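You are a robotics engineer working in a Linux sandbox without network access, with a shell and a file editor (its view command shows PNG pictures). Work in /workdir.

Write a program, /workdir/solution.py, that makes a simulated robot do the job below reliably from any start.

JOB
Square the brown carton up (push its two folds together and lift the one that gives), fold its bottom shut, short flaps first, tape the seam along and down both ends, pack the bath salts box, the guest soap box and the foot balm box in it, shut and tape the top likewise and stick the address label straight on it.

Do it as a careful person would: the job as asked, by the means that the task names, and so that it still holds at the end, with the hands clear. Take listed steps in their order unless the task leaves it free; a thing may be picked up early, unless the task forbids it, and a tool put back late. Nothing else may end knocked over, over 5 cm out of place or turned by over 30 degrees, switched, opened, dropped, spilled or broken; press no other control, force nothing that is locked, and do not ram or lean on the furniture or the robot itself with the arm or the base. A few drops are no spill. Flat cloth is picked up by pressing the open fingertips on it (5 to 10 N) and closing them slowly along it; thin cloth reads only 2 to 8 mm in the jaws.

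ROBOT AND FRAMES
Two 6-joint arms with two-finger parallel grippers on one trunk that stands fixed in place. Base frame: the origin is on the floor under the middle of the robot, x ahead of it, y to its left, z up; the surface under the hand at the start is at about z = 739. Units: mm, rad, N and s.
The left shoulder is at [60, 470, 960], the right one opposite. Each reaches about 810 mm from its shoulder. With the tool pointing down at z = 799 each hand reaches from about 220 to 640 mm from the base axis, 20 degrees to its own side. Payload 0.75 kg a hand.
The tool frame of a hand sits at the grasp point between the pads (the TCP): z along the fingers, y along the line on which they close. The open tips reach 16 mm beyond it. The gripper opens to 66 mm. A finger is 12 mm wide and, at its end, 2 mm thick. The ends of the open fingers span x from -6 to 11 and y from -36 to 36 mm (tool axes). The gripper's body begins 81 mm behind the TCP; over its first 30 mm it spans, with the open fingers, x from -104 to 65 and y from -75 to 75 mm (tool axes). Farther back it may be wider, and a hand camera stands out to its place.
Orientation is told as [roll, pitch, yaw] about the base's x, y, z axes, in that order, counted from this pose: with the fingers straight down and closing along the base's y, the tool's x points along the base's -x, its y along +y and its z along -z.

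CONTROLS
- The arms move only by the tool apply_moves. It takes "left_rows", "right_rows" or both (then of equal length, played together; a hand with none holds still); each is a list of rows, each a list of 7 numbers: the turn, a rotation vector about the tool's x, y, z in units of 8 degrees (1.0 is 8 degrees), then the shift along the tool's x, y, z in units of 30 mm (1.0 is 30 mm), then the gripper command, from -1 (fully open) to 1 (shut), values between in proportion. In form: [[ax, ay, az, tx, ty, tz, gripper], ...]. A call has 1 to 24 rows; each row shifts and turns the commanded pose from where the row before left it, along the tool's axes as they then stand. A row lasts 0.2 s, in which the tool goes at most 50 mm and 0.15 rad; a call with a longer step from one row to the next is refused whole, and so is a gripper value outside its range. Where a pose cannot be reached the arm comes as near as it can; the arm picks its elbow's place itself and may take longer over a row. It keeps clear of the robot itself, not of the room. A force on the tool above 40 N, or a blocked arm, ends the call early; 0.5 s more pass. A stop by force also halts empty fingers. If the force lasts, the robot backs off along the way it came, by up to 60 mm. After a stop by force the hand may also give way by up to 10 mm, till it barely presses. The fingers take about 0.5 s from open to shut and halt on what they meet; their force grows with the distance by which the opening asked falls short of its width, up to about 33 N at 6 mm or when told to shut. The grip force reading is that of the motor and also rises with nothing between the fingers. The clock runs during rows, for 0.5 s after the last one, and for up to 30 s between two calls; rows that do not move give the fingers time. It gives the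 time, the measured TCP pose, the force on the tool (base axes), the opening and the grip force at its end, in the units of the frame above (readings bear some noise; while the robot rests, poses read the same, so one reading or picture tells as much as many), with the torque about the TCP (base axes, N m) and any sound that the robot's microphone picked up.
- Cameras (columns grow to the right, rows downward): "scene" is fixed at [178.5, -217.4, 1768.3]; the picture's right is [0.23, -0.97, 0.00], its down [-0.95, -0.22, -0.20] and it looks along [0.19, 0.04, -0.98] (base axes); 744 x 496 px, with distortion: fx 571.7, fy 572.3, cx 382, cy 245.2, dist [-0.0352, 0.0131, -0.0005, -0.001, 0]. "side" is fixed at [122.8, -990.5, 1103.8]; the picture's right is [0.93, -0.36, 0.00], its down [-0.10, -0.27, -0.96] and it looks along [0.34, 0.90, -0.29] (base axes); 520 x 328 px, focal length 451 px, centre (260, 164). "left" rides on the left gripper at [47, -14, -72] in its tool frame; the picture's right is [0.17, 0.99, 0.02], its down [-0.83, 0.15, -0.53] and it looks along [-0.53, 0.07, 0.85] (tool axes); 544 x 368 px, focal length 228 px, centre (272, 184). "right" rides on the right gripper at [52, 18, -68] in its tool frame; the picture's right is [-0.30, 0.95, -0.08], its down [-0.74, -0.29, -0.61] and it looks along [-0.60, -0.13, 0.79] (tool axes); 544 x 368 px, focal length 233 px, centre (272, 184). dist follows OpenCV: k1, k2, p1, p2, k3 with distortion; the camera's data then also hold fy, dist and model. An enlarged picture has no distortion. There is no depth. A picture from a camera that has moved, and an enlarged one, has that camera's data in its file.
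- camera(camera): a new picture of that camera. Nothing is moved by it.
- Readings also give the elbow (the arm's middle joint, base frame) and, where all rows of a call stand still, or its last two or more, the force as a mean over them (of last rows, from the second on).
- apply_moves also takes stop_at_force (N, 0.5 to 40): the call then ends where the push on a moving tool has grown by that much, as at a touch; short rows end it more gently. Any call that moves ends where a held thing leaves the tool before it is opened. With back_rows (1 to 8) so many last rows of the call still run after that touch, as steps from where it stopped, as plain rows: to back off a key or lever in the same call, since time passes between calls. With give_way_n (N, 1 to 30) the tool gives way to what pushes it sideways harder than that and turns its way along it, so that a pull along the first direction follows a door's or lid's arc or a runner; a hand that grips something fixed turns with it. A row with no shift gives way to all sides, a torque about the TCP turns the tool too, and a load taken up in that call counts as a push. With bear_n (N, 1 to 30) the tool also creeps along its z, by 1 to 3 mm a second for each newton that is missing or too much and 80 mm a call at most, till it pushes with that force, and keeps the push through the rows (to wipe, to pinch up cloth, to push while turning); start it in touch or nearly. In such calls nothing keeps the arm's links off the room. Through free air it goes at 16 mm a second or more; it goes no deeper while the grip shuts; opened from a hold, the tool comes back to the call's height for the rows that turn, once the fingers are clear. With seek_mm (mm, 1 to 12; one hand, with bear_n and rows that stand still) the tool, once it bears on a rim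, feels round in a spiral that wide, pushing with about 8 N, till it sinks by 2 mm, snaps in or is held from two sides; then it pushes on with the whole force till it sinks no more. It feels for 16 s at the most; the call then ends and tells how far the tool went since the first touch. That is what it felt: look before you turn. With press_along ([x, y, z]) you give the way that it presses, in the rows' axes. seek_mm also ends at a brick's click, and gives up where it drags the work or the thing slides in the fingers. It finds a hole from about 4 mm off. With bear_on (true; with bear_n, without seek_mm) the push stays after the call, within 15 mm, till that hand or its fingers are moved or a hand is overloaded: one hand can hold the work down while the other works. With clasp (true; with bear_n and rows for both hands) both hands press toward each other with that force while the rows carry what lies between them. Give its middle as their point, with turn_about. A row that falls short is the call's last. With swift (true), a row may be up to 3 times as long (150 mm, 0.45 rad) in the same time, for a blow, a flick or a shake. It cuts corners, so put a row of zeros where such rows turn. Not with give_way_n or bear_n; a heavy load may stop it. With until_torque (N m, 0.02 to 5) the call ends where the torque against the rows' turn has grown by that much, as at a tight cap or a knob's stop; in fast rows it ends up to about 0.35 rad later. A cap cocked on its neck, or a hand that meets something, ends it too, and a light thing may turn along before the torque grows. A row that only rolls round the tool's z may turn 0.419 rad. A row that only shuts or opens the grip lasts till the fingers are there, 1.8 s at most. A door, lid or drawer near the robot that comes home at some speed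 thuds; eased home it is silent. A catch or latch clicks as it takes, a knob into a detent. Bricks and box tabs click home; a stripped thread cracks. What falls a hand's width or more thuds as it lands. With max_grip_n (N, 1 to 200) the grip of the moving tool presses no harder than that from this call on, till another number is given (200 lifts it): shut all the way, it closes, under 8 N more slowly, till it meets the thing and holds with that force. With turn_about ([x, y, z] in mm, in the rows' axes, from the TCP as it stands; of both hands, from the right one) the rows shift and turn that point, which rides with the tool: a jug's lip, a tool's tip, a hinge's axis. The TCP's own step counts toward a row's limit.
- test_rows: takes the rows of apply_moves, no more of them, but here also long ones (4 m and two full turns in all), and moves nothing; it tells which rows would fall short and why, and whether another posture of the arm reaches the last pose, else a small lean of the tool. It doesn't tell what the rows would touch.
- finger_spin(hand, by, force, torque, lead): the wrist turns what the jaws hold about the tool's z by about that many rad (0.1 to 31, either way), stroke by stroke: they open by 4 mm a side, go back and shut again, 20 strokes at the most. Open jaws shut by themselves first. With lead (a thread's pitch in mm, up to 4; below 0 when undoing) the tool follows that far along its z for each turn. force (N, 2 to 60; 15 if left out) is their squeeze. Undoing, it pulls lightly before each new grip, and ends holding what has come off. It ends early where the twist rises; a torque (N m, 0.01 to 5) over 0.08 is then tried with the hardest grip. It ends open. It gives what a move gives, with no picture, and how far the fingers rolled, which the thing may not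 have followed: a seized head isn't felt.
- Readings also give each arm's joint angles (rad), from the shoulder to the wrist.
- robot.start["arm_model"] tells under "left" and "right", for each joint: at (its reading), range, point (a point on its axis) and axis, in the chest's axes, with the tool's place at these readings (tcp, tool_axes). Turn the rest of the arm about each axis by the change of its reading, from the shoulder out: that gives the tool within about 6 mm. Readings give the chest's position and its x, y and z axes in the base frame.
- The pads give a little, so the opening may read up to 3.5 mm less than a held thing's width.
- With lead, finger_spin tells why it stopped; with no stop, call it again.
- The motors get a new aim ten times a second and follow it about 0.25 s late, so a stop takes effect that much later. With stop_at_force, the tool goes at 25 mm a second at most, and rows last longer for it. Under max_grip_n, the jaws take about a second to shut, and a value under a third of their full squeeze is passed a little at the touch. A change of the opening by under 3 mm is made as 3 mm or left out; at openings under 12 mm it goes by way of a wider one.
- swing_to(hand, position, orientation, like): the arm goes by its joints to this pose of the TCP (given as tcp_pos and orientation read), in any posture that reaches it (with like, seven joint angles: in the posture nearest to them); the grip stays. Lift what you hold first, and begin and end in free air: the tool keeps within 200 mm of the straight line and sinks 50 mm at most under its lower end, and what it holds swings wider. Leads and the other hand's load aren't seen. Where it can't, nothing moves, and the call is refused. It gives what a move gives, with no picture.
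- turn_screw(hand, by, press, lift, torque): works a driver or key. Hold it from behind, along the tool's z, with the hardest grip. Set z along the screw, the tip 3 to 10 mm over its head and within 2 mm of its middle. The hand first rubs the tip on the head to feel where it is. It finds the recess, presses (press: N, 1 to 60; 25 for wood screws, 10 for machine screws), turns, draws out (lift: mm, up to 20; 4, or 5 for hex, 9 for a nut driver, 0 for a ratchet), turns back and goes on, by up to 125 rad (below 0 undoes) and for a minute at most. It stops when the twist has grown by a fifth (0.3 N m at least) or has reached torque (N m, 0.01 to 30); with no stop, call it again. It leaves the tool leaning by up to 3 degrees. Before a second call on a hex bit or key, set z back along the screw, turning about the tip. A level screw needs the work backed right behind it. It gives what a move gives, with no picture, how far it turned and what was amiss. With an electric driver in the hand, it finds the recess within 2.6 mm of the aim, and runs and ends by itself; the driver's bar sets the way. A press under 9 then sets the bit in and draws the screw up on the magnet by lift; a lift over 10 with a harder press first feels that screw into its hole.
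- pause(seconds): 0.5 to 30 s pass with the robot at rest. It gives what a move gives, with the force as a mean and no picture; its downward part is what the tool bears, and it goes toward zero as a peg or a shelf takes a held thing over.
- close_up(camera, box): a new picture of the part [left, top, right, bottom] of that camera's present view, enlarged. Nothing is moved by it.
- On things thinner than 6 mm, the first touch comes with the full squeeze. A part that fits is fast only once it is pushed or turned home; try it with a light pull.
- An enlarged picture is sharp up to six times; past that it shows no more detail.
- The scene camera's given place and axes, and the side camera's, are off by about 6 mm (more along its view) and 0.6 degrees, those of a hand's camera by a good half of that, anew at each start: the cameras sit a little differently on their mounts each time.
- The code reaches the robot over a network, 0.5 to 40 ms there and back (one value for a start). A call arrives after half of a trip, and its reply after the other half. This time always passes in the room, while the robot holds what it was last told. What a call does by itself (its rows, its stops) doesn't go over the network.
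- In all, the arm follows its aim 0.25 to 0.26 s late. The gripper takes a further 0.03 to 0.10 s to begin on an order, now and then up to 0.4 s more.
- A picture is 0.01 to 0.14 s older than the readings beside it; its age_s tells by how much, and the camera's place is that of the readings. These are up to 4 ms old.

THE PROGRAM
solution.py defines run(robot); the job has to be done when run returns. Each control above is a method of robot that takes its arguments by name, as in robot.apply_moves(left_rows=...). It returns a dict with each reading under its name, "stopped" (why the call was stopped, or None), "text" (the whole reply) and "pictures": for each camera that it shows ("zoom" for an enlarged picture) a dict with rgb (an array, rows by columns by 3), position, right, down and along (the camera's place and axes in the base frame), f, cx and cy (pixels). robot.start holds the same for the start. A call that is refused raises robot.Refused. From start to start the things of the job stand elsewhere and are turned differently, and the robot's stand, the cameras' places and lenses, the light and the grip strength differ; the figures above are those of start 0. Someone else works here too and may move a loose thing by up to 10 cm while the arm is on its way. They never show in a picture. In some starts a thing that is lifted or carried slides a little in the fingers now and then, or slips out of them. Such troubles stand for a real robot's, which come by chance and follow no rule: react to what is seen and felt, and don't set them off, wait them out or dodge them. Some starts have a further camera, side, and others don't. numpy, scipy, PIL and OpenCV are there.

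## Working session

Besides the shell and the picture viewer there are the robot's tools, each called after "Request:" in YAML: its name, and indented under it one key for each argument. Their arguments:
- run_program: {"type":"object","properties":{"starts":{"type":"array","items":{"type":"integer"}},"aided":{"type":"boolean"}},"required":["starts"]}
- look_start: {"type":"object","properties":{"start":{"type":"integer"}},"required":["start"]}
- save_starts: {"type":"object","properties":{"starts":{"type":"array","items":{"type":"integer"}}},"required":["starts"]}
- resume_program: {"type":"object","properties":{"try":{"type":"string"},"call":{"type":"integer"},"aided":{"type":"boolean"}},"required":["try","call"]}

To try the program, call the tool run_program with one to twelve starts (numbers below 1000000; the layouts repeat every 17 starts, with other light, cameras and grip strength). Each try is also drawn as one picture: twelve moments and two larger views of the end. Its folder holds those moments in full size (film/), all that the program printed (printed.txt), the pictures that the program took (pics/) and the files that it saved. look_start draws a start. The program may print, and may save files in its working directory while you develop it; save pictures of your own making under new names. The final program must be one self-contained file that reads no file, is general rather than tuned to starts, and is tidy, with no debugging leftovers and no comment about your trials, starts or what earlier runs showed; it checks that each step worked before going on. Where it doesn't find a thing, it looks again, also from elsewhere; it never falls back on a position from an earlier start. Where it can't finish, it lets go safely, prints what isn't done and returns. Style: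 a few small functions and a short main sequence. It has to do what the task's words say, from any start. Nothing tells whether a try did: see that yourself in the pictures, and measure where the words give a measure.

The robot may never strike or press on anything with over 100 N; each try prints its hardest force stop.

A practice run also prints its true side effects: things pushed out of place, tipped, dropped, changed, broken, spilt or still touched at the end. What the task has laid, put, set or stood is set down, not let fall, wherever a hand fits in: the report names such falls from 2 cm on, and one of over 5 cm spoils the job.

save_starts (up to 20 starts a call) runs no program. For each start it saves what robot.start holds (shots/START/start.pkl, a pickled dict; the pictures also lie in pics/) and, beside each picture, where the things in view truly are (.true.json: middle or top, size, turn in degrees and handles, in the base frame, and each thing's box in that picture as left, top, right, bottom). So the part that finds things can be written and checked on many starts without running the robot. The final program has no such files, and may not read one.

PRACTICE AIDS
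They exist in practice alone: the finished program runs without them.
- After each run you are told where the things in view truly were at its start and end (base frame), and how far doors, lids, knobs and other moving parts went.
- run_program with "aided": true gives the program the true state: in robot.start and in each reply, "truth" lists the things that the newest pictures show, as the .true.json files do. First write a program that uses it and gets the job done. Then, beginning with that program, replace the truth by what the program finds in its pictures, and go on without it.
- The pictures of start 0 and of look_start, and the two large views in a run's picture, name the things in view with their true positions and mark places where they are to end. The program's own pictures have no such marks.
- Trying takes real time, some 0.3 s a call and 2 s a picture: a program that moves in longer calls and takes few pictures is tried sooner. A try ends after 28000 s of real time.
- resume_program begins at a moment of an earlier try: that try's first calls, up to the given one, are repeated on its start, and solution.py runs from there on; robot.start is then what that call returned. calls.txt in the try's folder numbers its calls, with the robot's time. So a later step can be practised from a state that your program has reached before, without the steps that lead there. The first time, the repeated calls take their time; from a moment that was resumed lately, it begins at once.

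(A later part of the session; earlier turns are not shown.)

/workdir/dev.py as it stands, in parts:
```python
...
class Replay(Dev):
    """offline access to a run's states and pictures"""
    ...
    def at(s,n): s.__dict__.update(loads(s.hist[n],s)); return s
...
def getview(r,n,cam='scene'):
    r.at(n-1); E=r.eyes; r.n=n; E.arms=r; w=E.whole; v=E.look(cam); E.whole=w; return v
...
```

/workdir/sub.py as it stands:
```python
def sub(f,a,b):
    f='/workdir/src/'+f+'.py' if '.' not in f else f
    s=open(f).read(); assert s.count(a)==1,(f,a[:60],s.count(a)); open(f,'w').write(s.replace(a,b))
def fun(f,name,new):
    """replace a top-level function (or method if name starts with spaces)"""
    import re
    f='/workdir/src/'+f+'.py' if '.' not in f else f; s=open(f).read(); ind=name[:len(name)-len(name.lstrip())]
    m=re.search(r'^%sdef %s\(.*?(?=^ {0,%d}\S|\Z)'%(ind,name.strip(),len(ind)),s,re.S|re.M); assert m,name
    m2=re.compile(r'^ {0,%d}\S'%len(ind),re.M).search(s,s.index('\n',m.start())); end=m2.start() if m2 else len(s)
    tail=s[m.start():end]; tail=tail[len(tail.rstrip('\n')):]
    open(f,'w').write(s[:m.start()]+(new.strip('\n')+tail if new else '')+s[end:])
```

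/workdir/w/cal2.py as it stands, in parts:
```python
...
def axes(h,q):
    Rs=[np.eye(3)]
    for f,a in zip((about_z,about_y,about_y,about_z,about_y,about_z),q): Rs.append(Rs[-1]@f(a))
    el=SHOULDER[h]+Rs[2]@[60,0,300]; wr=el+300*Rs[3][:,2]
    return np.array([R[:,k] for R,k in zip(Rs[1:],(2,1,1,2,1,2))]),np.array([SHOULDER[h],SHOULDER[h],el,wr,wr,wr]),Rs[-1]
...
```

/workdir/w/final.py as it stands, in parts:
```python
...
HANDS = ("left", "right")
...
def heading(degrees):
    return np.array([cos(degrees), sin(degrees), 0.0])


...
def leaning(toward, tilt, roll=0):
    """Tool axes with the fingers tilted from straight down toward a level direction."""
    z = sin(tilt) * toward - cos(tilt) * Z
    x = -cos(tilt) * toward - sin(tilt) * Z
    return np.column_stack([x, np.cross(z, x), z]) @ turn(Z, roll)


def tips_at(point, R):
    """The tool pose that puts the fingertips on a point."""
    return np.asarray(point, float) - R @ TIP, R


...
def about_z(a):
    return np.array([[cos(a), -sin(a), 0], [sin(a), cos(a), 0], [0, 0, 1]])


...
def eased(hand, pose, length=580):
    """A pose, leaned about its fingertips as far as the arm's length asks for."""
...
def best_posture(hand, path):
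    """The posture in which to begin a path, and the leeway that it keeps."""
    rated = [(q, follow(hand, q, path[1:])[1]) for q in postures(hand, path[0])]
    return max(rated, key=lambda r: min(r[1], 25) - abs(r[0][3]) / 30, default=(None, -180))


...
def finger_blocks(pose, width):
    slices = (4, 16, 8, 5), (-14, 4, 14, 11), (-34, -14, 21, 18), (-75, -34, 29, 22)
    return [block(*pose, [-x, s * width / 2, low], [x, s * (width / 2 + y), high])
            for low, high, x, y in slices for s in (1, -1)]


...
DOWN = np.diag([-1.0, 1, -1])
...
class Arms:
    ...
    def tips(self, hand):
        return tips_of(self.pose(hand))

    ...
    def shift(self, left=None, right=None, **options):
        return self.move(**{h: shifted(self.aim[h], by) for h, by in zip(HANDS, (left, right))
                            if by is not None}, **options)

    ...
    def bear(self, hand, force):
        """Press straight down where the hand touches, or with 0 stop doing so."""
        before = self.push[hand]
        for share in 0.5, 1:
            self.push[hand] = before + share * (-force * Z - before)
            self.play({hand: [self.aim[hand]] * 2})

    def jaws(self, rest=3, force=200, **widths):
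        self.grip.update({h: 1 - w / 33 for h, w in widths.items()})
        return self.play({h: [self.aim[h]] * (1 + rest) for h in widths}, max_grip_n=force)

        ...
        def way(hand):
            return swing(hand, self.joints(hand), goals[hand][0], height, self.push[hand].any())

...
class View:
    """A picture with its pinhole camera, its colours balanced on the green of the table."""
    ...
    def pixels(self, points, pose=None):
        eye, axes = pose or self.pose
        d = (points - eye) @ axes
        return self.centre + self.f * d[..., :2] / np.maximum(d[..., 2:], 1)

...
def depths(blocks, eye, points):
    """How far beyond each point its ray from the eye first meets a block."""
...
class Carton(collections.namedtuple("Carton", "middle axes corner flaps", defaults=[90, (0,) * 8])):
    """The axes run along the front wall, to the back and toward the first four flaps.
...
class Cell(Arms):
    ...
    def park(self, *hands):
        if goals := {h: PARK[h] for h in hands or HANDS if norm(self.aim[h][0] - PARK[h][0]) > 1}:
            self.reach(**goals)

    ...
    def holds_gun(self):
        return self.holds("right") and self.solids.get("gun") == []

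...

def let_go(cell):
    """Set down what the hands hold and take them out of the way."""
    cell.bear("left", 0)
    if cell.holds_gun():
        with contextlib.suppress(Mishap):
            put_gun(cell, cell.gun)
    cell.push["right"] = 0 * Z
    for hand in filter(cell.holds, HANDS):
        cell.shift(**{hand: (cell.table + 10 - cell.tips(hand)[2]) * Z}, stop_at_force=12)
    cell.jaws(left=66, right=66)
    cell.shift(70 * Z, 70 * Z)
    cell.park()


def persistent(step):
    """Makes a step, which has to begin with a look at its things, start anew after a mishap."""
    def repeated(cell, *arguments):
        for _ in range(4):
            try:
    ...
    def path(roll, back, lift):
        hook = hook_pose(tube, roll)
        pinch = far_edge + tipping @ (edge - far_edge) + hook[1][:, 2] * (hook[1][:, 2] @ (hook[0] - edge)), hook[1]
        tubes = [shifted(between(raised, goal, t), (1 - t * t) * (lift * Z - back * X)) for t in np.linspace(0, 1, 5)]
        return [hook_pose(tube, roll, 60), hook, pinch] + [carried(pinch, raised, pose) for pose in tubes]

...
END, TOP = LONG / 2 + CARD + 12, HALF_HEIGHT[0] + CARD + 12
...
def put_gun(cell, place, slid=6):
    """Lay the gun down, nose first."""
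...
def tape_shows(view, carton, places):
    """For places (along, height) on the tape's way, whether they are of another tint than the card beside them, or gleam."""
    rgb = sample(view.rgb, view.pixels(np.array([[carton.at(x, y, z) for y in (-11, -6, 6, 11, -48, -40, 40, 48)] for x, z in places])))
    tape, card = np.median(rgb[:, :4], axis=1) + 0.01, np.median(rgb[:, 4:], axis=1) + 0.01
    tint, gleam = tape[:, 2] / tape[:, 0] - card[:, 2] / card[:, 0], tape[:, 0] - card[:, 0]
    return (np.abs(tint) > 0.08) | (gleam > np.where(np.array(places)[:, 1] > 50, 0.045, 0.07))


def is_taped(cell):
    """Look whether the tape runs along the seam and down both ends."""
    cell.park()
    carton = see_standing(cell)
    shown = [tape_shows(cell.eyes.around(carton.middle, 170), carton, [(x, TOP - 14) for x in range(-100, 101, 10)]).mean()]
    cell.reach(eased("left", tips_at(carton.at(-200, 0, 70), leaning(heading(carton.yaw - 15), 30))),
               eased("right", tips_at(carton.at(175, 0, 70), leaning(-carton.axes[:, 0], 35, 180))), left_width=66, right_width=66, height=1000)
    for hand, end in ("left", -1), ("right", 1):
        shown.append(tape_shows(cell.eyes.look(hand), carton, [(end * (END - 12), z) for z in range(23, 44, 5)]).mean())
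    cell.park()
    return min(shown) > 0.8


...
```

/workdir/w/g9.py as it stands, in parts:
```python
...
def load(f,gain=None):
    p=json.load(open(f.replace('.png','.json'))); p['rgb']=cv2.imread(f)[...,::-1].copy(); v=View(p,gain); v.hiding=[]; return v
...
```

```bash
cd /workdir && sed -n 1,175p src/h_flaps.py | grep -v "# DEV"; cat dry.py | head -80
```

```text
# ---------------------------------------------------------------- folding the flaps

FRONT, RIGHT, BACK, LEFT = range(4)


def standing(cell, x, y, yaw, corner=90, flaps=(0,) * 8):
    """The carton on its open lower flaps or, once these are shut, on its bottom."""
    height = HALF_HEIGHT[0] + (CARD / 2 if flaps[4] else FLAP)
    return Carton(np.array([x, y, cell.table + height]), about_z(yaw), corner, tuple(flaps))


def hinge(carton, side):
    """The frame of an upper flap's hinge: x along it, y inward, z up."""
    middle, R, half = carton.blocks()[3 * side]
    return middle + half[2] * R[:, 2], R


def flap_angle(view, carton, side, expected):
    """The angle at which a flap's free edge shows; the expected one where it doesn't."""
    (origin, R), angles = hinge(carton, side), np.arange(-10, 101)
    edge = origin + np.arange(-60, 61, 2)[:, None] * R[:, 0] + FLAP * (sin(angles)[:, None] * R[:, 1] + cos(angles)[:, None] * Z)[:, None]
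    before, on, beyond = (sample(view.rgb, view.pixels(edge + inward * R[:, 1])) for inward in (-3, 0, 3))
    step, flutes = np.linalg.norm(before - beyond, axis=2)[:, 2:], np.linalg.norm(on[:, 2:] - on[:, :-2], axis=2)
    clearness = np.percentile(step + 2 * flutes, 40, axis=1) / (1 + ((angles - expected) / 25) ** 2)
    seen = edge[clearness.argmax(), 30]
    apart = np.linalg.norm(np.cross(edge[:, 30] - seen, unit(seen - view.pose[0])), axis=1)  # small where angles look alike
    return angles[np.hypot(apart / 2.5, (angles - expected) / 12).argmin()] if clearness.max() > 0.08 else expected


def fit_standing(cell, view, place, flaps):
    """The standing carton that fits the picture best near a guess, after the share of its outline that shows."""
    mask, shut = view.mask(BROWN), flaps[FRONT] == flaps[BACK] == 90
    bent, x = [angle != 0 and not shut for angle in flaps[:4]], np.array([*place, *flaps[:4]])

    def model(x):
        return standing(cell, *x[:4], (*x[4:], *flaps[4:]))

    for reaches in (30, 12), (20, 8), (8, 4):
        x, seen = fit(lambda x: [(view, view.pose, model(x).blocks(), mask)], x,
                      [30, 30, 10, 6, *np.where(bent, 3, 0.01 if shut else 1)], reaches, inner=True)
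        x[4:] = [flap_angle(view, model(x), side, flaps[side]) if bent[side] else 90 * shut for side in range(4)]
    return seen[0], model(x)


def find_standing(cell, view, expected):
    """The standing carton, about where it was or else where the picture is brown, with its flaps as expected or as before."""
    old, rated = cell.carton, [(0.45, None)]
    places = [(*old.middle[:2], old.yaw, old.corner)]
    for middle, _, _, yaw, _ in patches(view, flat_mask(view), old.middle[2] + 20, 5)[:2]:
        places += [(*middle[:2], old.yaw + wrap(yaw - old.yaw, 180) * k, corner) for k in (0, 1) for corner in (90, 60)]
    for place in places:
        for flaps in dict.fromkeys([expected, old.flaps]):
            share, carton = fit_standing(cell, view, place, flaps)
            rated.append((share - 0.1 * (flaps != expected), carton))
        share, carton = max(rated, key=lambda rating: rating[0])
        if share > 0.55:
            break
    return carton


def see_standing(cell, *changes):
    """Find the standing carton again; some flaps may be expected at new angles, as (side, angle)."""
    expected = tuple(dict(changes).get(*flap) for flap in enumerate(cell.carton.flaps))
    cell.carton = cell.seek("carton", lambda view: find_standing(cell, view, expected), cell.carton.middle, 260)
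    return cell.carton


def pinch_pose(frame, axes, angle, radius=44):
    R = turn(frame[1][:, 0], -angle)
    return eased("right", tips_at(frame[0] + radius * R @ Z, R @ axes))


def on_flap(frame, angle, off=0):
    """The point on a flap's outer face at which a finger pushes it."""
    radius = np.interp(angle, [20, 90, 120], [58, 44, 36])
    return frame[0] + frame[1] @ turn(X, -angle) @ [0, -CARD / 2 - off, radius]


def astride(frame, axes, point, width=66):
    """The upright hand astride a hinge, with the tip of its outer finger on a point."""
    return eased("right", tips_at(point + width / 2 * frame[1][:, 1], axes))


def across(carton, side):
    """The upright right hand with its jaws across a flap."""
    return about_z(carton.yaw + carton.corner * (side % 2)) @ DOWN


def bend_flap(cell, side, angle):
    """Turn a flap in a pinch; it springs back about half way."""
    frame, axes, begin = hinge(cell.carton, side), across(cell.carton, side), cell.carton.flaps[side]
    arc = [pinch_pose(frame, axes, a) for a in np.linspace(begin, angle, 5)]
    cell.reach(right=[pinch_pose(frame, axes, begin, 100)] + arc, right_width=50, height=1020)
    cell.arrive(right=arc[0])
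    cell.jaws(right=0)
    arc = [shifted(pose, -6 * Z) for pose in arc]
    cell.move(right=arc, speed=100, rest=25)
    cell.move(right=arc[3:1:-1], speed=100)
    cell.jaws(right=66)
    cell.move(right=pinch_pose(frame, axes, 0, 110))
    keep_in_place(cell, (side, (begin + angle) / 2))


def push_short_flaps(cell):
    """Push the short flaps down in turn, while the other hand keeps the light carton from sliding."""
    near, far, axes = hinge(cell.carton, LEFT), hinge(cell.carton, RIGHT), across(cell.carton, RIGHT)
    steps = {side: [(begin, 12)] + [(a, 0) for a in (*np.linspace(begin, 96, 6), 112)]
             for side, begin in enumerate(cell.carton.flaps)}
    left = [eased("left", tips_at(on_flap(near, *step), leaning(near[1][:, 1], 40))) for step in steps[LEFT]]
    right = [astride(far, axes, on_flap(far, *step), 50) for step in steps[RIGHT]]
    cell.reach([eased("left", shifted(left[0], 45 * Z))] + left, [shifted(right[0], 45 * Z)] + right, height=1020, left_width=0, right_width=50)
    cell.move(left[:2], right[:2], speed=80)
    cell.move(right=right[2:-1], speed=60)
    cell.move(left[2:-1], speed=60)
    cell.move(shifted(left[-1], -15 * Z), right[-1], speed=60, rest=25)
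    cell.move(left[-2:2:-1] + [eased("left", shifted(left[3], 50 * Z))], right[-2:2:-1] + [shifted(right[3], 50 * Z)], speed=100)
    keep_in_place(cell, (LEFT, 66), (RIGHT, 62))


def crease(cell, side):
    """Squeeze a short flap toward its wall, so far that it stays level afterwards."""
    frame, axes = hinge(cell.carton, side), across(cell.carton, side)

    def pose(inward, height, width=66):
        return astride(frame, axes, frame[0] + frame[1] @ [0, inward, height], width)

    cell.reach(right=pose(-16, 100), right_width=66, height=1000)
    cell.arrive(right=pose(-16, 40))
    for step in (-15, 15, 66), (-13, -8, 66), (-6, -28, 66), (-2, -28, 44), (-2, -28, 20):
        cell.grip["right"] = 1 - step[2] / 33
        cell.track(right=pose(*step))
    cell.call("pause", seconds=6)
    cell.grip["right"] = -1
    cell.move(right=[cell.leading("right", pose(-10, h)) for h in (-20, 110)], speed=60)
    keep_in_place(cell, (side, 92))


def hold_pose(carton, along=-80):
    """The open left hand on both long flaps."""
    return eased("left", tips_at(carton.at(along, 0, HALF_HEIGHT[0] + CARD), leaning(heading(carton.yaw - 32), 48)))


def end_pinch(carton, side, angle, out=0):
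    """The left hand with its jaws across the end of a long flap."""
    R = turn(X, angle if side == BACK else -angle)
    tips = hinge(carton, side)[0] + carton.axes @ (R @ [-77, 0, 55] + [-out, 0, out / 4])
    return tips_at(tips, carton.axes @ about_y(angle / 16) @ R @ leaning(X, 76))


def turn_long_flap(cell, side, angle):
    """Turn it in a pinch, which does not push the light carton away."""
    begin = cell.carton.flaps[side]
    before, arc = end_pinch(cell.carton, side, begin, 50), [end_pinch(cell.carton, side, a) for a in np.linspace(begin, angle, 7)]
    cell.reach([before] + arc, left_width=44 - begin / 3, height=1020)
    cell.settle(before)
    cell.move(cell.leading("left", arc[0]), speed=80)
    cell.jaws(left=0)
    cell.move([shifted(pose, -angle / 14 * Z) for pose in arc], speed=80)


def fold_long_flap(cell, side):
    """The left hand turns it most of the way, then the right one presses it down till it has taken the fold."""
    carton, (origin, R) = cell.carton, hinge(cell.carton, side)
    press = [tips_at(origin + 20 * carton.axes[:, 0] + R @ [0, *place], leaning(carton.axes[:, 1], 5))
             for place in ((44, 105), (54, 50), (54, 18), (54, -3), (54, 30), (44, 55), (44, 105))]
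    cell.reach(right=press, right_width=66, height=1020)
    turn_long_flap(cell, side, 66)
    cell.move(right=press[1:3], speed=80)
"""dry run of solution.py on an ideal robot with blind (stubbed) vision. usage: dry.py  (resume state)  |  import: mock(cell)"""
import sys,os,re,pickle,inspect; sys.path.insert(0,'/workdir'); os.makedirs('/workdir/w/dry',exist_ok=True); os.chdir('/workdir/w/dry')
import dev
from dev import *
class FV:
    pose=(np.array([200,-200,1700.]),np.eye(3)); hiding=[]
    def mask(s,c): return 0
    def pixels(s,p): return 0
dev.sample=lambda *a:np.zeros(1)
dev.fit=lambda sc,guess,*a,**k:(np.array(guess,float),np.ones(4))
_pin,_sl=dev.pin_ledge,dev.see_lying
dev.slip_under=lambda c,f:c.move(right=[fold_pose(f,0,o) for o in (28,0)])
dev.pin_ledge=lambda c,a:c.move([pin_pose(flat_frame(c,c.flat),a,0,h) for h in (45,4)])
dev.see_lying=lambda c,angles,f:_sl(c,[19] if len(angles)>1 else angles,f)
dev.tape_shows=lambda *a:np.ones(3); dev.tape_shows.dbg=np.ones(1)
dev.patches=lambda *a:[]; dev.refind_label=lambda v,l,d=0:l
dev.flap_angle=lambda v,c,s,e:e
dev.Eyes.look=dev.Eyes.around=lambda *a,**k:FV()
class Mock:
    Refused=ValueError
    def __init__(s,c):
        s.c=c; s.now=dict(c.now); s.aim=dict(c.sent); s.q={h:c.joints(h)-c.offsets[h] for h in HANDS}; s.bad={}; s.t=0; s.hold=2.5
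        dev.find_box=lambda v,name,floor:(c.solids[name] or [c.carton])[0]; dev.refind_box=lambda v,n,b,f:b; dev.find_gun=lambda v,t:c.gun; dev.refind_gun=lambda v,g:g; dev.refind_gun.dbg=0,0; dev.find_label=lambda v,h,e=0,droop=0:c.label if h<c.table+80 else (np.r_[label_spot(c.carton)[0][:2],h],c.carton.axes)
    def flag(s,kind,val):
        st=[f'{f.function}:{f.lineno}' for f in inspect.stack(0) if '/src/' in f.filename and 'b_arms' not in f.filename or f.function=='body'][:2]
        k=(kind,'<'.join(st)); s.bad[k]=min(s.bad.get(k,999),val)
    def apply_moves(s,**kw):
        for i in range(max(len(kw.get(h+'_rows',[])) for h in HANDS)):
            s.t+=.2
            for h in HANDS:
                if h+'_rows' not in kw: continue
                p,R=s.aim[h]; r=np.array(kw[h+'_rows'][i]); assert norm(r[:3])*8<=8.6 and norm(r[3:6])*30<=50
                s.aim[h]=p,R=p+R@r[3:6]*30,R@turn(r[:3],8); q=nearest(h,(p,R),s.q[h])
                if q is None: s.flag(h+' far',598-norm(p-200*R[:,2]-SHOULDER[h]))
                else:
                    s.q[h]=q; room=min(*(q-LIMITS[:,0]),*(LIMITS[:,1]-q))
                    if room<0: s.flag(h+' j%d'%(1+np.argmin(np.minimum(q-LIMITS[:,0],LIMITS[:,1]-q))),room)
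                if s.c.push[h].any(): p,R=nudged(h,(p,R),s.q[h],-force_lead(h,s.q[h],s.c.push[h])-friction_lead(h,s.q[h],s.c.rising[h],s.c.push[h][2]))
                q=np.radians(s.q[h]*([-1,1,1,-1,1,-1] if h=='left' else 1)); w=33*(1-r[6])
                fs=[f.function for f in inspect.stack(0)] if w<1 else []
                if w<1: w=50 if 'pick_box' in fs else 21 if 'pick_gun' in fs else s.now[h+'_grip_width'] if s.now[h+'_grip_width'] in(50,21) else 2.5
                s.now.update({h+'_tcp_pos':list(p),h+'_orientation':list(Rotation.from_matrix(R@DOWN).as_euler('xyz')),h+'_grip_width':w,h+'_joint angles':list(np.insert(q,2,0))})
                if i%2==0 and r[:6].any():
                    B=hand_blocks(h,(p,R),w); o=HANDS[h=='left']
                    g=gap(B,hand_blocks(o,s.aim[o],s.now[o+'_grip_width']))
                    if g<int(os.environ.get('AA',4)): s.flag('arm-arm',g)
                    for k,b in [(k,b) for k,b in s.c.solids.items() if b and len(b[0])==3]:
                        g=gap(B[8:] if k in BOXES or k=='gun' else B,b)
                        if g<(16 if k=='trunk' else -21 if k=='carton' and h=='right' and p[1]<-60 else -9 if k=='feeder' and abs(R[2,1])>.7 else 3): s.flag(h+' '+k,g)
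        return {**s.now,'t':s.t,'text':'t: heard: rip, snap','stopped':None}
    def pause(s,seconds): s.t+=seconds; return {**s.now,'t':s.t,'text':'t:','stopped':None}
    def swing_to(s,**k): return s.pause(0)
    def report(s): return '; '.join(f'{k[0]} {v:.0f} {k[1]}' for k,v in s.bad.items())
def go(b):
    n=b.n; b.robot=Mock(b); b.zoom=b.snap=b.save=lambda *a,**k:None; b.truth={}; err=''
    try: solution.body(b)
    except Failed as e:
        tb=e.__traceback__; fs=[]
        while tb: fs.append(tb); tb=tb.tb_next
        err='FAILED '+str(e)+' '+'<'.join(f'{f.tb_frame.f_code.co_name}:{f.tb_lineno}' for f in fs[:-4:-1]); L=fs[-1].tb_frame.f_locals
        if 'goals' in L:
            for h,p in as_paths(L['left'],L['right']).items():
                q=L['goals'][h][0]
                for i,x in enumerate(p):
                    q=None if q is None else nearest(h,x,q)
                    if q is None or leeway(q)<0: err+=f' {h}[{i}] {None if q is None else q.round()} {stretch(h,x):.0f}'; break
    except Exception: err=" ".join(l.strip() for l in traceback.format_exc().split("\n")[-5:] if "^^" not in l)[-200:]
    if os.environ.get('ALL'): print(open('log.txt').read())
    return 't=%.0f calls=%d '%(b.robot.t,b.n-n)+b.robot.report()+' '+err
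def layout(k):
    b=Dev.__new__(Dev); b.__dict__.update(pickle.load(open('/workdir/w/cells.pkl','rb'))[k].__dict__); b.eyes.arms=b; b.gun_home=b.gun
    b.n=1; b.log=open('log.txt','w'); return f'{k}: '+go(b)
if __name__=='__main__':
    import solution, multiprocessing
    m=re.search(r"harness\(body,\('(\w+)',(\d+)\)",open('/workdir/solution.py').read())
    if m and len(sys.argv)<2: print(go(Dev(None,(m[1],int(m[2])))))
    else:
        for r in multiprocessing.Pool(2).imap(layout,[int(a) for a in sys.argv[1:]] or range(17)): print(r)
```

```bash
cd /workdir && python3 - <<'E'
from sub import *
fun('e_cell','let_go','''
def let_go(cell):
    """Set down what the hands hold, unless it slips out first, and take them out of the way."""
    regardless = contextlib.suppress(Mishap)
    with regardless:
        cell.bear("left", 0)
    if cell.holds_gun():
        with regardless:
            put_gun(cell, cell.gun)
    cell.push = {hand: 0 * Z for hand in HANDS}
    for hand in filter(cell.holds, HANDS):
        with regardless:
            cell.shift(**{hand: (cell.table + 10 - cell.tips(hand)[2]) * Z}, stop_at_force=12)
    cell.jaws(left=66, right=66)
    cell.shift(70 * Z, 70 * Z)
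    with regardless:
        cell.park()
''')
sub('i_tape','''eased("right", tips_at(carton.at(175, 0, 70), leaning(-carton.axes[:, 0], 35, 180)))''','''eased("right", tips_at(carton.at(185, 0, 70), leaning(-carton.axes[:, 0], 10)))''')
E
cat > w/t30.py <<'E'
import sys,json; sys.path[:0]=['/workdir']
from dev import *
np.set_printoptions(precision=0,suppress=True,linewidth=200)
for s in range(0,34,3):
    st=pickle.load(open(f'/workdir/shots/{s}/start.pkl','rb'))
    out=[]
    for h in HANDS:
        R=Rotation.from_euler('xyz',st[h+'_orientation']).as_matrix()@DOWN; p=np.array(st[h+'_tcp_pos']); v=View(st['pictures'][h],1)
        cam=R.T@(v.pose[0]-p),R.T@v.pose[1]
        for x,y,yaw in (403,-175,-48),(460,-120,-42),(365,-235,-62):
            c=Carton(np.array([x,y,865.]),about_z(yaw))
            pose=eased("left", tips_at(c.at(-200, 0, 70), leaning(heading(c.yaw - 15), 30))) if h=='left' else eased("right", tips_at(c.at(185, 0, 70), leaning(-c.axes[:, 0], 10)))
            e=-1 if h=='left' else 1
            P=np.array([c.at(e*113,yy,z) for yy in(-48,48) for z in (23,43)])
            cp=(pose[0]+pose[1]@cam[0],pose[1]@cam[1])
            px=v.pixels(P,cp); hid=(depths(finger_blocks(pose,66),cp[0],P)<0).sum()
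            out.append(f"{h[0]} {px.min(0)}{px.max(0)} h{hid} r{best_posture(h,[pose])[1]:.0f}")
    print(s,' | '.join(out))
E
python3 w/t30.py
```

```text
0 l [242. 176.][359. 201.] h1 r28 | l [242. 176.][359. 201.] h1 r27 | l [242. 176.][359. 201.] h1 r32 | r [222. 167.][349. 223.] h2 r38 | r [232. 185.][365. 220.] h2 r27 | r [222. 167.][349. 223.] h2 r50
3 l [231. 140.][362. 174.] h1 r28 | l [231. 140.][362. 174.] h1 r27 | l [231. 140.][362. 174.] h1 r32 | r [207. 157.][342. 202.] h2 r38 | r [217. 179.][356. 201.] h2 r27 | r [207. 157.][342. 202.] h2 r50
6 l [196. 150.][337. 200.] h1 r28 | l [196. 150.][337. 200.] h1 r27 | l [196. 150.][337. 200.] h1 r32 | r [243. 186.][404. 232.] h0 r38 | r [254. 209.][424. 240.] h1 r27 | r [243. 186.][404. 232.] h0 r50
9 l [210. 130.][344. 165.] h1 r28 | l [210. 130.][344. 165.] h1 r27 | l [210. 130.][344. 165.] h1 r32 | r [223. 177.][369. 235.] h1 r38 | r [234. 199.][387. 232.] h2 r27 | r [223. 177.][369. 235.] h1 r50
12 l [231. 166.][356. 209.] h1 r28 | l [231. 166.][356. 209.] h1 r27 | l [231. 166.][356. 209.] h1 r32 | r [228. 175.][367. 232.] h0 r38 | r [238. 195.][385. 229.] h1 r27 | r [228. 175.][367. 232.] h0 r50
15 l [227. 148.][349. 186.] h1 r28 | l [227. 148.][349. 186.] h1 r27 | l [227. 148.][349. 186.] h1 r32 | r [244. 166.][371. 209.] h2 r38 | r [253. 186.][385. 208.] h2 r27 | r [244. 166.][371. 209.] h2 r50
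18 l [227. 179.][364. 220.] h1 r28 | l [227. 179.][364. 220.] h1 r27 | l [227. 179.][364. 220.] h1 r32 | r [217. 172.][366. 228.] h0 r38 | r [228. 195.][384. 226.] h2 r27 | r [217. 172.][366. 228.] h0 r50
21 l [214. 140.][350. 191.] h0 r28 | l [214. 140.][350. 191.] h0 r27 | l [214. 140.][350. 191.] h0 r32 | r [192. 168.][353. 214.] h2 r38 | r [204. 190.][368. 221.] h2 r27 | r [192. 168.][353. 214.] h2 r50
24 l [231. 162.][345. 194.] h1 r28 | l [231. 162.][345. 194.] h1 r27 | l [231. 162.][345. 194.] h1 r32 | r [240. 169.][365. 213.] h0 r38 | r [249. 188.][380. 212.] h2 r27 | r [240. 169.][365. 213.] h0 r50
27 l [210. 171.][342. 218.] h1 r28 | l [210. 171.][342. 218.] h1 r27 | l [210. 171.][342. 218.] h1 r32 | r [248. 155.][386. 207.] h1 r38 | r [257. 176.][403. 205.] h2 r27 | r [248. 155.][386. 207.] h1 r50
30 l [220. 167.][337. 210.] h0 r28 | l [220. 167.][337. 210.] h0 r27 | l [220. 167.][337. 210.] h0 r32 | r [218. 161.][372. 214.] h0 r38 | r [229. 184.][390. 212.] h2 r27 | r [218. 161.][372. 214.] h0 r50
33 l [244. 152.][360. 187.] h1 r28 | l [244. 152.][360. 187.] h1 r27 | l [244. 152.][360. 187.] h1 r32 | r [236. 163.][390. 227.] h1 r38 | r [247. 186.][412. 224.] h2 r27 | r [236. 163.][390. 227.] h1 r50
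```

```bash
cd /workdir && sed -i 's/c.at(-200, 0, 70), leaning(heading(c.yaw - 15), 30)/c.at(-205, 0, 62), leaning(heading(c.yaw - 15), 24)/; s/c.at(185, 0, 70), leaning(-c.axes\[:, 0\], 10)/c.at(190, 0, 62), leaning(-c.axes[:, 0], 0)/' w/t30.py && python3 w/t30.py
```

```text
0 l [239. 199.][359. 223.] h1 r36 | l [239. 199.][359. 223.] h1 r34 | l [239. 199.][359. 223.] h1 r40 | r [226. 197.][361. 253.] h2 r41 | r [231. 211.][372. 251.] h2 r28 | r [226. 197.][361. 253.] h2 r55
3 l [228. 166.][359. 198.] h0 r36 | l [228. 166.][359. 198.] h0 r34 | l [228. 166.][359. 198.] h0 r40 | r [208. 190.][350. 234.] h2 r41 | r [214. 205.][360. 233.] h2 r28 | r [208. 190.][350. 234.] h2 r55
6 l [189. 178.][331. 226.] h2 r36 | l [189. 178.][331. 226.] h2 r34 | l [189. 178.][331. 226.] h2 r40 | r [243. 225.][417. 269.] h0 r41 | r [249. 244.][431. 274.] h0 r28 | r [243. 225.][417. 269.] h0 r55
9 l [207. 158.][341. 190.] h2 r36 | l [207. 158.][341. 190.] h2 r34 | l [207. 158.][341. 190.] h2 r40 | r [226. 212.][382. 270.] h0 r41 | r [232. 228.][396. 269.] h2 r28 | r [226. 212.][382. 270.] h0 r55
12 l [225. 191.][351. 232.] h2 r36 | l [225. 191.][351. 232.] h2 r34 | l [225. 191.][351. 232.] h2 r40 | r [232. 208.][381. 265.] h0 r41 | r [237. 222.][394. 264.] h0 r28 | r [232. 208.][381. 265.] h0 r55
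15 l [223. 172.][344. 209.] h2 r36 | l [223. 172.][344. 209.] h2 r34 | l [223. 172.][344. 209.] h2 r40 | r [245. 197.][380. 238.] h2 r41 | r [250. 212.][390. 237.] h2 r28 | r [245. 197.][380. 238.] h2 r55
18 l [222. 206.][360. 246.] h1 r36 | l [222. 206.][360. 246.] h1 r34 | l [222. 206.][360. 246.] h1 r40 | r [220. 208.][379. 264.] h0 r41 | r [225. 225.][391. 262.] h2 r28 | r [220. 208.][379. 264.] h0 r55
21 l [208. 167.][343. 215.] h0 r36 | l [208. 167.][343. 215.] h0 r34 | l [208. 167.][343. 215.] h0 r40 | r [191. 206.][361. 252.] h2 r41 | r [197. 225.][372. 253.] h2 r28 | r [191. 206.][361. 252.] h2 r55
24 l [227. 184.][342. 215.] h1 r36 | l [227. 184.][342. 215.] h1 r34 | l [227. 184.][342. 215.] h1 r40 | r [242. 199.][375. 243.] h0 r41 | r [247. 213.][386. 241.] h2 r28 | r [242. 199.][375. 243.] h0 r55
27 l [204. 197.][336. 242.] h2 r36 | l [204. 197.][336. 242.] h2 r34 | l [204. 197.][336. 242.] h2 r40 | r [251. 189.][397. 239.] h0 r41 | r [256. 204.][409. 237.] h2 r28 | r [251. 189.][397. 239.] h0 r55
30 l [214. 190.][332. 232.] h0 r36 | l [214. 190.][332. 232.] h0 r34 | l [214. 190.][332. 232.] h0 r40 | r [220. 197.][384. 250.] h0 r41 | r [226. 215.][397. 248.] h2 r28 | r [220. 197.][384. 250.] h0 r55
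33 l [241. 175.][356. 208.] h0 r36 | l [241. 175.][356. 208.] h0 r34 | l [241. 175.][356. 208.] h0 r40 | r [240. 200.][406. 263.] h0 r41 | r [246. 217.][421. 261.] h2 r28 | r [240. 200.][406. 263.] h0 r55
```

```bash
cd /workdir && sed -i 's/c.at(-205, 0, 62), leaning(heading(c.yaw - 15), 24)/c.at(-185, 0, 90), leaning(heading(c.yaw - 15), 33)/; s/c.at(190, 0, 62), leaning(-c.axes\[:, 0\], 0)/c.at(165, 0, 92), leaning(-c.axes[:, 0], 27)/' w/t30.py && python3 w/t30.py
```

```text
0 l [242. 141.][363. 164.] h0 r28 | l [242. 141.][363. 164.] h0 r26 | l [242. 141.][363. 164.] h0 r32 | r [199.  95.][328. 158.] h0 r25 | r [228. 125.][361. 151.] h2 r28 | r [199.  95.][328. 158.] h0 r38
3 l [232.  99.][370. 133.] h0 r28 | l [232.  99.][370. 133.] h0 r26 | l [232.  99.][370. 133.] h0 r32 | r [191.  79.][330. 132.] h0 r25 | r [220. 107.][362. 139.] h2 r28 | r [191.  79.][330. 132.] h0 r38
6 l [203. 106.][349. 158.] h0 r28 | l [203. 106.][349. 158.] h0 r26 | l [203. 106.][349. 158.] h0 r32 | r [230.  97.][388. 154.] h0 r25 | r [261. 128.][428. 164.] h2 r28 | r [230.  97.][388. 154.] h0 r38
9 l [210.  87.][352. 123.] h0 r28 | l [210.  87.][352. 123.] h0 r26 | l [210.  87.][352. 123.] h0 r32 | r [202.  97.][347. 161.] h0 r25 | r [233. 131.][384. 156.] h2 r28 | r [202.  97.][347. 161.] h0 r38
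12 l [236. 129.][365. 171.] h0 r28 | l [236. 129.][365. 171.] h0 r26 | l [236. 129.][365. 171.] h0 r32 | r [207.  99.][345. 162.] h0 r25 | r [236. 130.][380. 155.] h2 r28 | r [207.  99.][345. 162.] h0 r38
15 l [231. 111.][358. 149.] h0 r28 | l [231. 111.][358. 149.] h0 r26 | l [231. 111.][358. 149.] h0 r32 | r [229.  93.][357. 147.] h0 r25 | r [255. 123.][389. 148.] h2 r28 | r [229.  93.][357. 147.] h0 r38
18 l [231. 138.][372. 179.] h0 r28 | l [231. 138.][372. 179.] h0 r26 | l [231. 138.][372. 179.] h0 r32 | r [197.  89.][348. 151.] h0 r25 | r [229. 123.][383. 152.] h2 r28 | r [197.  89.][348. 151.] h0 r38
21 l [221.  98.][362. 151.] h0 r28 | l [221.  98.][362. 151.] h0 r26 | l [221.  98.][362. 151.] h0 r32 | r [178.  76.][342. 130.] h0 r25 | r [212. 104.][378. 148.] h2 r28 | r [178.  76.][342. 130.] h0 r38
24 l [233. 127.][352. 160.] h0 r28 | l [233. 127.][352. 160.] h0 r26 | l [233. 127.][352. 160.] h0 r32 | r [224.  98.][350. 151.] h0 r25 | r [250. 127.][381. 151.] h2 r28 | r [224.  98.][350. 151.] h0 r38
27 l [217. 132.][351. 178.] h0 r28 | l [217. 132.][351. 178.] h0 r26 | l [217. 132.][351. 178.] h0 r32 | r [228.  75.][369. 139.] h0 r25 | r [257. 110.][404. 135.] h2 r28 | r [228.  75.][369. 139.] h0 r38
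30 l [226. 131.][347. 176.] h0 r28 | l [226. 131.][347. 176.] h0 r26 | l [226. 131.][347. 176.] h0 r32 | r [200.  73.][355. 136.] h0 r25 | r [232. 109.][393. 138.] h2 r28 | r [200.  73.][355. 136.] h0 r38
33 l [248. 117.][368. 151.] h0 r28 | l [248. 117.][368. 151.] h0 r26 | l [248. 117.][368. 151.] h0 r32 | r [212.  77.][365. 151.] h1 r25 | r [244. 111.][406. 143.] h2 r28 | r [212.  77.][365. 151.] h1 r38
```

```bash
cd /workdir && python3 - <<'E'
from sub import *
sub('i_tape','''eased("right", tips_at(carton.at(185, 0, 70), leaning(-carton.axes[:, 0], 10)))''','''eased("right", tips_at(carton.at(165, 0, 92), leaning(-carton.axes[:, 0], 27)))''')
sub('i_tape','''tips_at(carton.at(-200, 0, 70), leaning(heading(carton.yaw - 15), 30))''','''tips_at(carton.at(-185, 0, 90), leaning(heading(carton.yaw - 15), 33))''')
E
cat dev.py | sed -n 1,200p
```

```text
"""development harness: loads src/*.py into this namespace, logs, saves state for resume"""
import glob, pickle, time, traceback, os
for f in sorted(glob.glob('/workdir/src/*.py')): exec(compile(open(f).read(),f,'exec'))
np.set_printoptions(precision=1,suppress=True,linewidth=200)
from lib0 import project as proj0
import io
def dumps(d,me):
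    class P(pickle.Pickler):
        def persistent_id(_,o): return 'me' if o is me else None
    f=io.BytesIO(); P(f).dump(d); return f.getvalue()
def loads(x,me):
    class U(pickle.Unpickler):
        def persistent_load(_,i): return me
    return U(io.BytesIO(x)).load()
def _vs(v): return {**{k:x for k,x in v.__dict__.items() if k not in('rgb','hue','vivid','bright','hiding')},'shape':v.hue.shape}
def _vl(v,d): v.__dict__.update(d); v.hue=np.broadcast_to(0,d['shape'])
View.__getstate__,View.__setstate__=_vs,_vl
class Dev(Cell):
    def __init__(s,robot,resume=None):
        s.n=0; s.hist={}; s.log=open('log.txt','w'); s.v={}; s.truth={}; s.t0=time.time()
        if resume:
            s.robot=robot
            s.hist={k:v for k,v in pickle.load(open(f'/workdir/runs/{resume[0]}/hist.pkl','rb')).items() if k<=resume[1]}
            s.n=resume[1]; s.rising={h:0 for h in HANDS}; s.__dict__.update(loads(s.hist[s.n],s))
            s.__dict__.setdefault('edges',[(X,176),(-Y,-380)])
            if 'push' not in s.__dict__: s.push={h:Z*s.__dict__.get('load',{h:0})[h] for h in HANDS}
        else:
            Cell.__init__(s,robot); s.cams={c:{**p,'rgb':p['rgb'][:,:,:0]} for c,p in s.now['pictures'].items()}; s.note(s.now)
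    def say(s,*a): print(f'[{s.n}]',*[round(x,1) if isinstance(x,float) else x for x in a],file=s.log,flush=True)
    def note(s,r):
        for t in r.get('truth',[]): s.truth[t['name'].replace('brown carton ','')]={**t,'n':s.n}
    def save(s,disk=False):
        d={k:v for k,v in s.__dict__.items() if k not in('robot','hist','log','t0','say','trace')}; d['now']={k:v for k,v in s.now.items() if k not in('pictures','truth','text')}
        s.hist[s.n]=dumps(d,s)
        if disk: pickle.dump(s.hist,open('hist.pkl','wb'))
    def call(s,name,**kw):
        s.save(); s.n+=1
        r=Arms.call(s,name,**kw); s.note(r)
        if name in('camera','close_up'):
            pic=list(r['pictures'].values())[0]; pickle.dump(pic,open(f'p{s.n:04d}.pkl','wb'))
        if name=='apply_moves':
            extra=[l for l in r['text'].split('\n') if not l.startswith(('left_','right_','chest','t:','right joints allow','left joints allow','stops so far'))]
            if r['stopped'] or extra: s.say('STOP',extra)
        return r
    def move(s,left=None,right=None,rest=0,**kw):
        f=s.__dict__.pop('trace',None)
        if not f or not s.truth or not getattr(s,'tracing',1): return Arms.move(s,left,right,rest=rest,**kw)
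        P=as_paths(left,right); N=max(map(len,P.values()))
        for i in range(N):
            ok=Arms.move(s,**{h:p[min(i,len(p)-1)] for h,p in P.items()},rest=rest*(i==N-1),**kw)
            try: s.angles(*f(i))
            except KeyError: s.angles()
            if not ok: return False
        return True
    def show(s,*hs):
        for h in hs or HANDS:
            p,R=s.pose(h); c=s.aim[h]
            s.say(h[0],'tips',s.tips(h),'e',p-c[0],'F',s.now[h+'_force'],'w',s.width(h))
    def zoom(s,c,P,half):
        pic=s.cams[c]; u,v=proj0(pic,P)[0]; H,W=pic['rgb'].shape[:2]
        d=min(half*pic['f']/((np.array(P)-pic['position'])@pic['along']),W/2); a=d*H/W
        u=np.clip(u,d,W-d); v=np.clip(v,a,H-a)
        r=s.call('close_up',camera=c,box=[int(u-d),int(v-a),int(u+d),int(v+a)])['pictures']['zoom']
        cv2.imwrite(f'z{s.n:04d}.jpg',r['rgb'][...,::-1]); return r
    def snap(s,c):
        r=s.call('camera',camera=c)['pictures'][c]; cv2.imwrite(f'z{s.n:04d}.jpg',r['rgb'][...,::-1]); return r
    def angles(s,*pre):
        f=s.truth.get('brown carton',{})
        s.say(*pre,' '.join(f"{''.join(w[0] for w in k.split())}={t['now']:.0f}" for k,t in sorted(s.truth.items()) if 'now' in t and t['n']==s.n and abs(t['now'])>=1.5 and not(getattr(s,'quiet',0) and abs(t['now']-90)<3.5)),
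              '|',*s.fresh([f.get(k) for k in('centre','yaw','tilt')]) if f.get('n')==s.n else '')
    def fresh(s,v):
        o=getattr(s,'lastc',None); w=np.r_[v[0],v[1],v[2] or 0]
        if o is not None and np.abs(o-w).max()<1.5: return ''
        s.lastc=w; return [w]
def harness(body,resume=None):
    def run(robot):
        b=Dev(robot,resume)
        try: body(b)
        except Exception: b.say(traceback.format_exc()[-900:])
        b.save(True); b.say('END t',b.now['t'],'real',time.time()-b.t0)
    return run
STEPS=[survey,square_up,seal,turn_over,pack,seal,stick_label,return_gun]
def steps(b,first=0,last=8):
    b.quiet=1; b.tracing=0
    for i in range(max(first,b.n>0),last): STEPS[i](b); b.park(); b.say('== done',i,STEPS[i].__name__,np.r_[b.workplace.middle[:2],b.workplace.yaw] if i in(1,3) else '')
def tcarton(b):
    """true frame: centre, ex, n (front->back normal), up (toward bottom flaps), theta"""
    P={k:np.array(b.truth[k]['centre']) for k in('brown carton','back wall','left wall','right wall') if k in b.truth}
    if len(P)<3: return 0*Z,X,Y,Z,0
    if 'brown carton' in P and 'back wall' in P: C=(P['brown carton']+P['back wall'])/2
    else: C=(P['left wall']+P['right wall'])/2
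    ex=unit(C-P['left wall'] if 'left wall' in P else P['right wall']-C); w=unit(P['back wall']-C if 'back wall' in P else C-P['brown carton'])
    up=unit(np.cross(ex,w)); return C,ex,np.cross(up,ex),up,0
def hgap(b,L=None,R=None):
    L=L or b.aim['left']; R=R or b.aim['right']
    return round(gaps(body_blocks('left',L)+finger_blocks(L,33*(1-b.grip['left'])),body_blocks('right',R)+finger_blocks(R,33*(1-b.grip['right']))).min())
class Replay(Dev):
    """offline access to a run's states and pictures"""
    def __init__(s,d):
        s.d=d if '/' in d else '/workdir/runs/'+d; s.hist=pickle.load(open(s.d+'/hist.pkl','rb')); s.pics=sorted(int(f[-8:-4]) for f in glob.glob(s.d+'/p[0-9]*.pkl'))
    def at(s,n): s.__dict__.update(loads(s.hist[n],s)); return s
    def call(s,name,**kw):
        p=pickle.load(open(f'{s.d}/p{s.n:04d}.pkl','rb')); return {'pictures':{kw['camera']:p,'zoom':p}}
    def view(s,E,n):
        off=s.__dict__.get('offsets'); s.at(n); s.offsets=off or s.offsets; p=s.call(0,camera='x')['pictures']['x']; w=E.whole
        c='scene' if p['position'][2]>1500 else min(HANDS,key=lambda h:norm(s.pose(h)[0]-p['position']))
        v=E.look(c); E.whole=w or E.whole; return v
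def draw(v,blocks,im=None,col=(255,0,0),pose=None):
    im=((v.rgb*1.15).clip(0,1)*255).astype(np.uint8)[...,::-1].copy() if im is None else im; pose=pose or v.pose
    if not blocks: return im
    r=rims(blocks,pose[0],4); P=placed(blocks,r[:,0].astype(int),r[:,1:4])
    for p in v.pixels(P[depths(blocks,pose[0],P)>-1],pose).round().astype(int):
        if 0<=p[0]<im.shape[1] and 0<=p[1]<im.shape[0]: im[p[1],p[0]]=col
    return im
def sheet(ims,cols,w,h=None,f='/workdir/w/a.png'):
    h=h or w*2//3; out=np.zeros((h*((len(ims)-1)//cols+1),w*cols,3),np.uint8)
    for i,m in enumerate(ims):
        k=min(w/m.shape[1],h/m.shape[0]); m=cv2.resize(m,(int(m.shape[1]*k),int(m.shape[0]*k)),interpolation=cv2.INTER_AREA if k<1 else cv2.INTER_CUBIC); out[i//cols*h:,i%cols*w:][:m.shape[0],:m.shape[1]]=m
    cv2.imwrite(f,out)
def tgun(b):
    t=b.truth['red tape gun']; c=np.array(t['centre']); d=unit(c-t['handles'][0]); y=-b.pose('right')[1][:,1]
    z=unit(np.cross(d,y)); return c,np.column_stack([d,np.cross(z,d),z])@about_z(-10.2)
def getview(r,n,cam='scene'):
    r.at(n-1); E=r.eyes; r.n=n; E.arms=r; w=E.whole; v=E.look(cam); E.whole=w; return v
def multi(*cases):
    """cases: (rundir, call, body); picks the one whose recorded time matches"""
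    def run(robot):
        d,n,body=min(cases,key=lambda c:(lambda r:abs(r.now['t']-robot.start['t'])+norm(np.subtract(r.now['right_tcp_pos'],robot.start.get('right_tcp_pos',r.now['right_tcp_pos']))))(Replay(c[0]).at(c[1])))
        harness(body,(d,n))(robot)
    return run
```

```bash
cd /workdir && cat > w/t31.py <<'E'
import sys; sys.path[:0]=['/workdir']
from dev import *
for d in sorted(glob.glob('/workdir/runs/125_*')):
    r=Replay(d); out=[]
    for l in open(d+'/log.txt'):
        m=re.match(r'\[(\d+)\] tape \[(.*)\]',l)
        if m and len(m[2].split())>10:
            n=int(m[1]); v=getview(r,n); s=tape_shows(v,r.carton,[(x, TOP - 14) for x in range(-100, 101, 10)])
            k=np.abs(tape_shows.dbg)<10
            out.append((round(s.mean(),2),tape_shows.gleam[k]))
    print(d[-2:],out)
E
python3 w/t31.py; python3 - <<'E'
from sub import *
sub('i_tape','''np.median(rgb[:, 4:], axis=1) + 0.01''','''np.sort(rgb[:, 4:], axis=1)[:, 2] + 0.01  # a dark finger may hide one side''')
E
python3 w/t31.py
```

```text
53 [(np.float64(1.0), array([], dtype=float32)), (np.float64(1.0), array([], dtype=float32))]
56 [(np.float64(1.0), array([], dtype=float32))]
62 [(np.float64(1.0), array([], dtype=float32)), (np.float64(1.0), array([], dtype=float32))]
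63 [(np.float64(1.0), array([], dtype=float32)), (np.float64(1.0), array([], dtype=float32))]
64 [(np.float64(1.0), array([], dtype=float32)), (np.float64(1.0), array([], dtype=float32))]
65 [(np.float64(0.95), array([7.7, 8. , 7.1, 6.5, 5.6, 4.3, 4.6, 3.9], dtype=float32)), (np.float64(0.9), array([6.4, 6.4, 6.9, 6.7, 5.8, 5.9, 4.8, 4.1, 4.7, 4.1], dtype=float32))]
66 [(np.float64(1.0), array([], dtype=float32)), (np.float64(1.0), array([], dtype=float32))]
67 [(np.float64(1.0), array([], dtype=float32)), (np.float64(1.0), array([], dtype=float32))]
68 [(np.float64(1.0), array([], dtype=float32)), (np.float64(1.0), array([], dtype=float32))]
69 [(np.float64(1.0), array([], dtype=float32)), (np.float64(1.0), array([], dtype=float32))]
70 [(np.float64(1.0), array([], dtype=float32)), (np.float64(1.0), array([], dtype=float32))]
71 [(np.float64(1.0), array([], dtype=float32)), (np.float64(1.0), array([], dtype=float32))]
53 [(np.float64(1.0), array([], dtype=float32)), (np.float64(1.0), array([], dtype=float32))]
56 [(np.float64(1.0), array([], dtype=float32))]
62 [(np.float64(1.0), array([], dtype=float32)), (np.float64(1.0), array([], dtype=float32))]
63 [(np.float64(1.0), array([], dtype=float32)), (np.float64(1.0), array([], dtype=float32))]
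64 [(np.float64(1.0), array([], dtype=float32)), (np.float64(1.0), array([], dtype=float32))]
65 [(np.float64(0.95), array([7.6, 7.5, 7. , 6. , 4.9, 3.6, 3.7], dtype=float32)), (np.float64(0.9), array([5.9, 6.4, 6.8, 6.6, 5.5, 5.9, 4.8, 4. , 4.6, 3.8], dtype=float32))]
66 [(np.float64(1.0), array([], dtype=float32)), (np.float64(1.0), array([], dtype=float32))]
67 [(np.float64(1.0), array([], dtype=float32)), (np.float64(1.0), array([], dtype=float32))]
68 [(np.float64(1.0), array([], dtype=float32)), (np.float64(1.0), array([], dtype=float32))]
69 [(np.float64(1.0), array([], dtype=float32)), (np.float64(1.0), array([], dtype=float32))]
70 [(np.float64(1.0), array([], dtype=float32)), (np.float64(1.0), array([], dtype=float32))]
71 [(np.float64(1.0), array([], dtype=float32)), (np.float64(1.0), array([], dtype=float32))]
```

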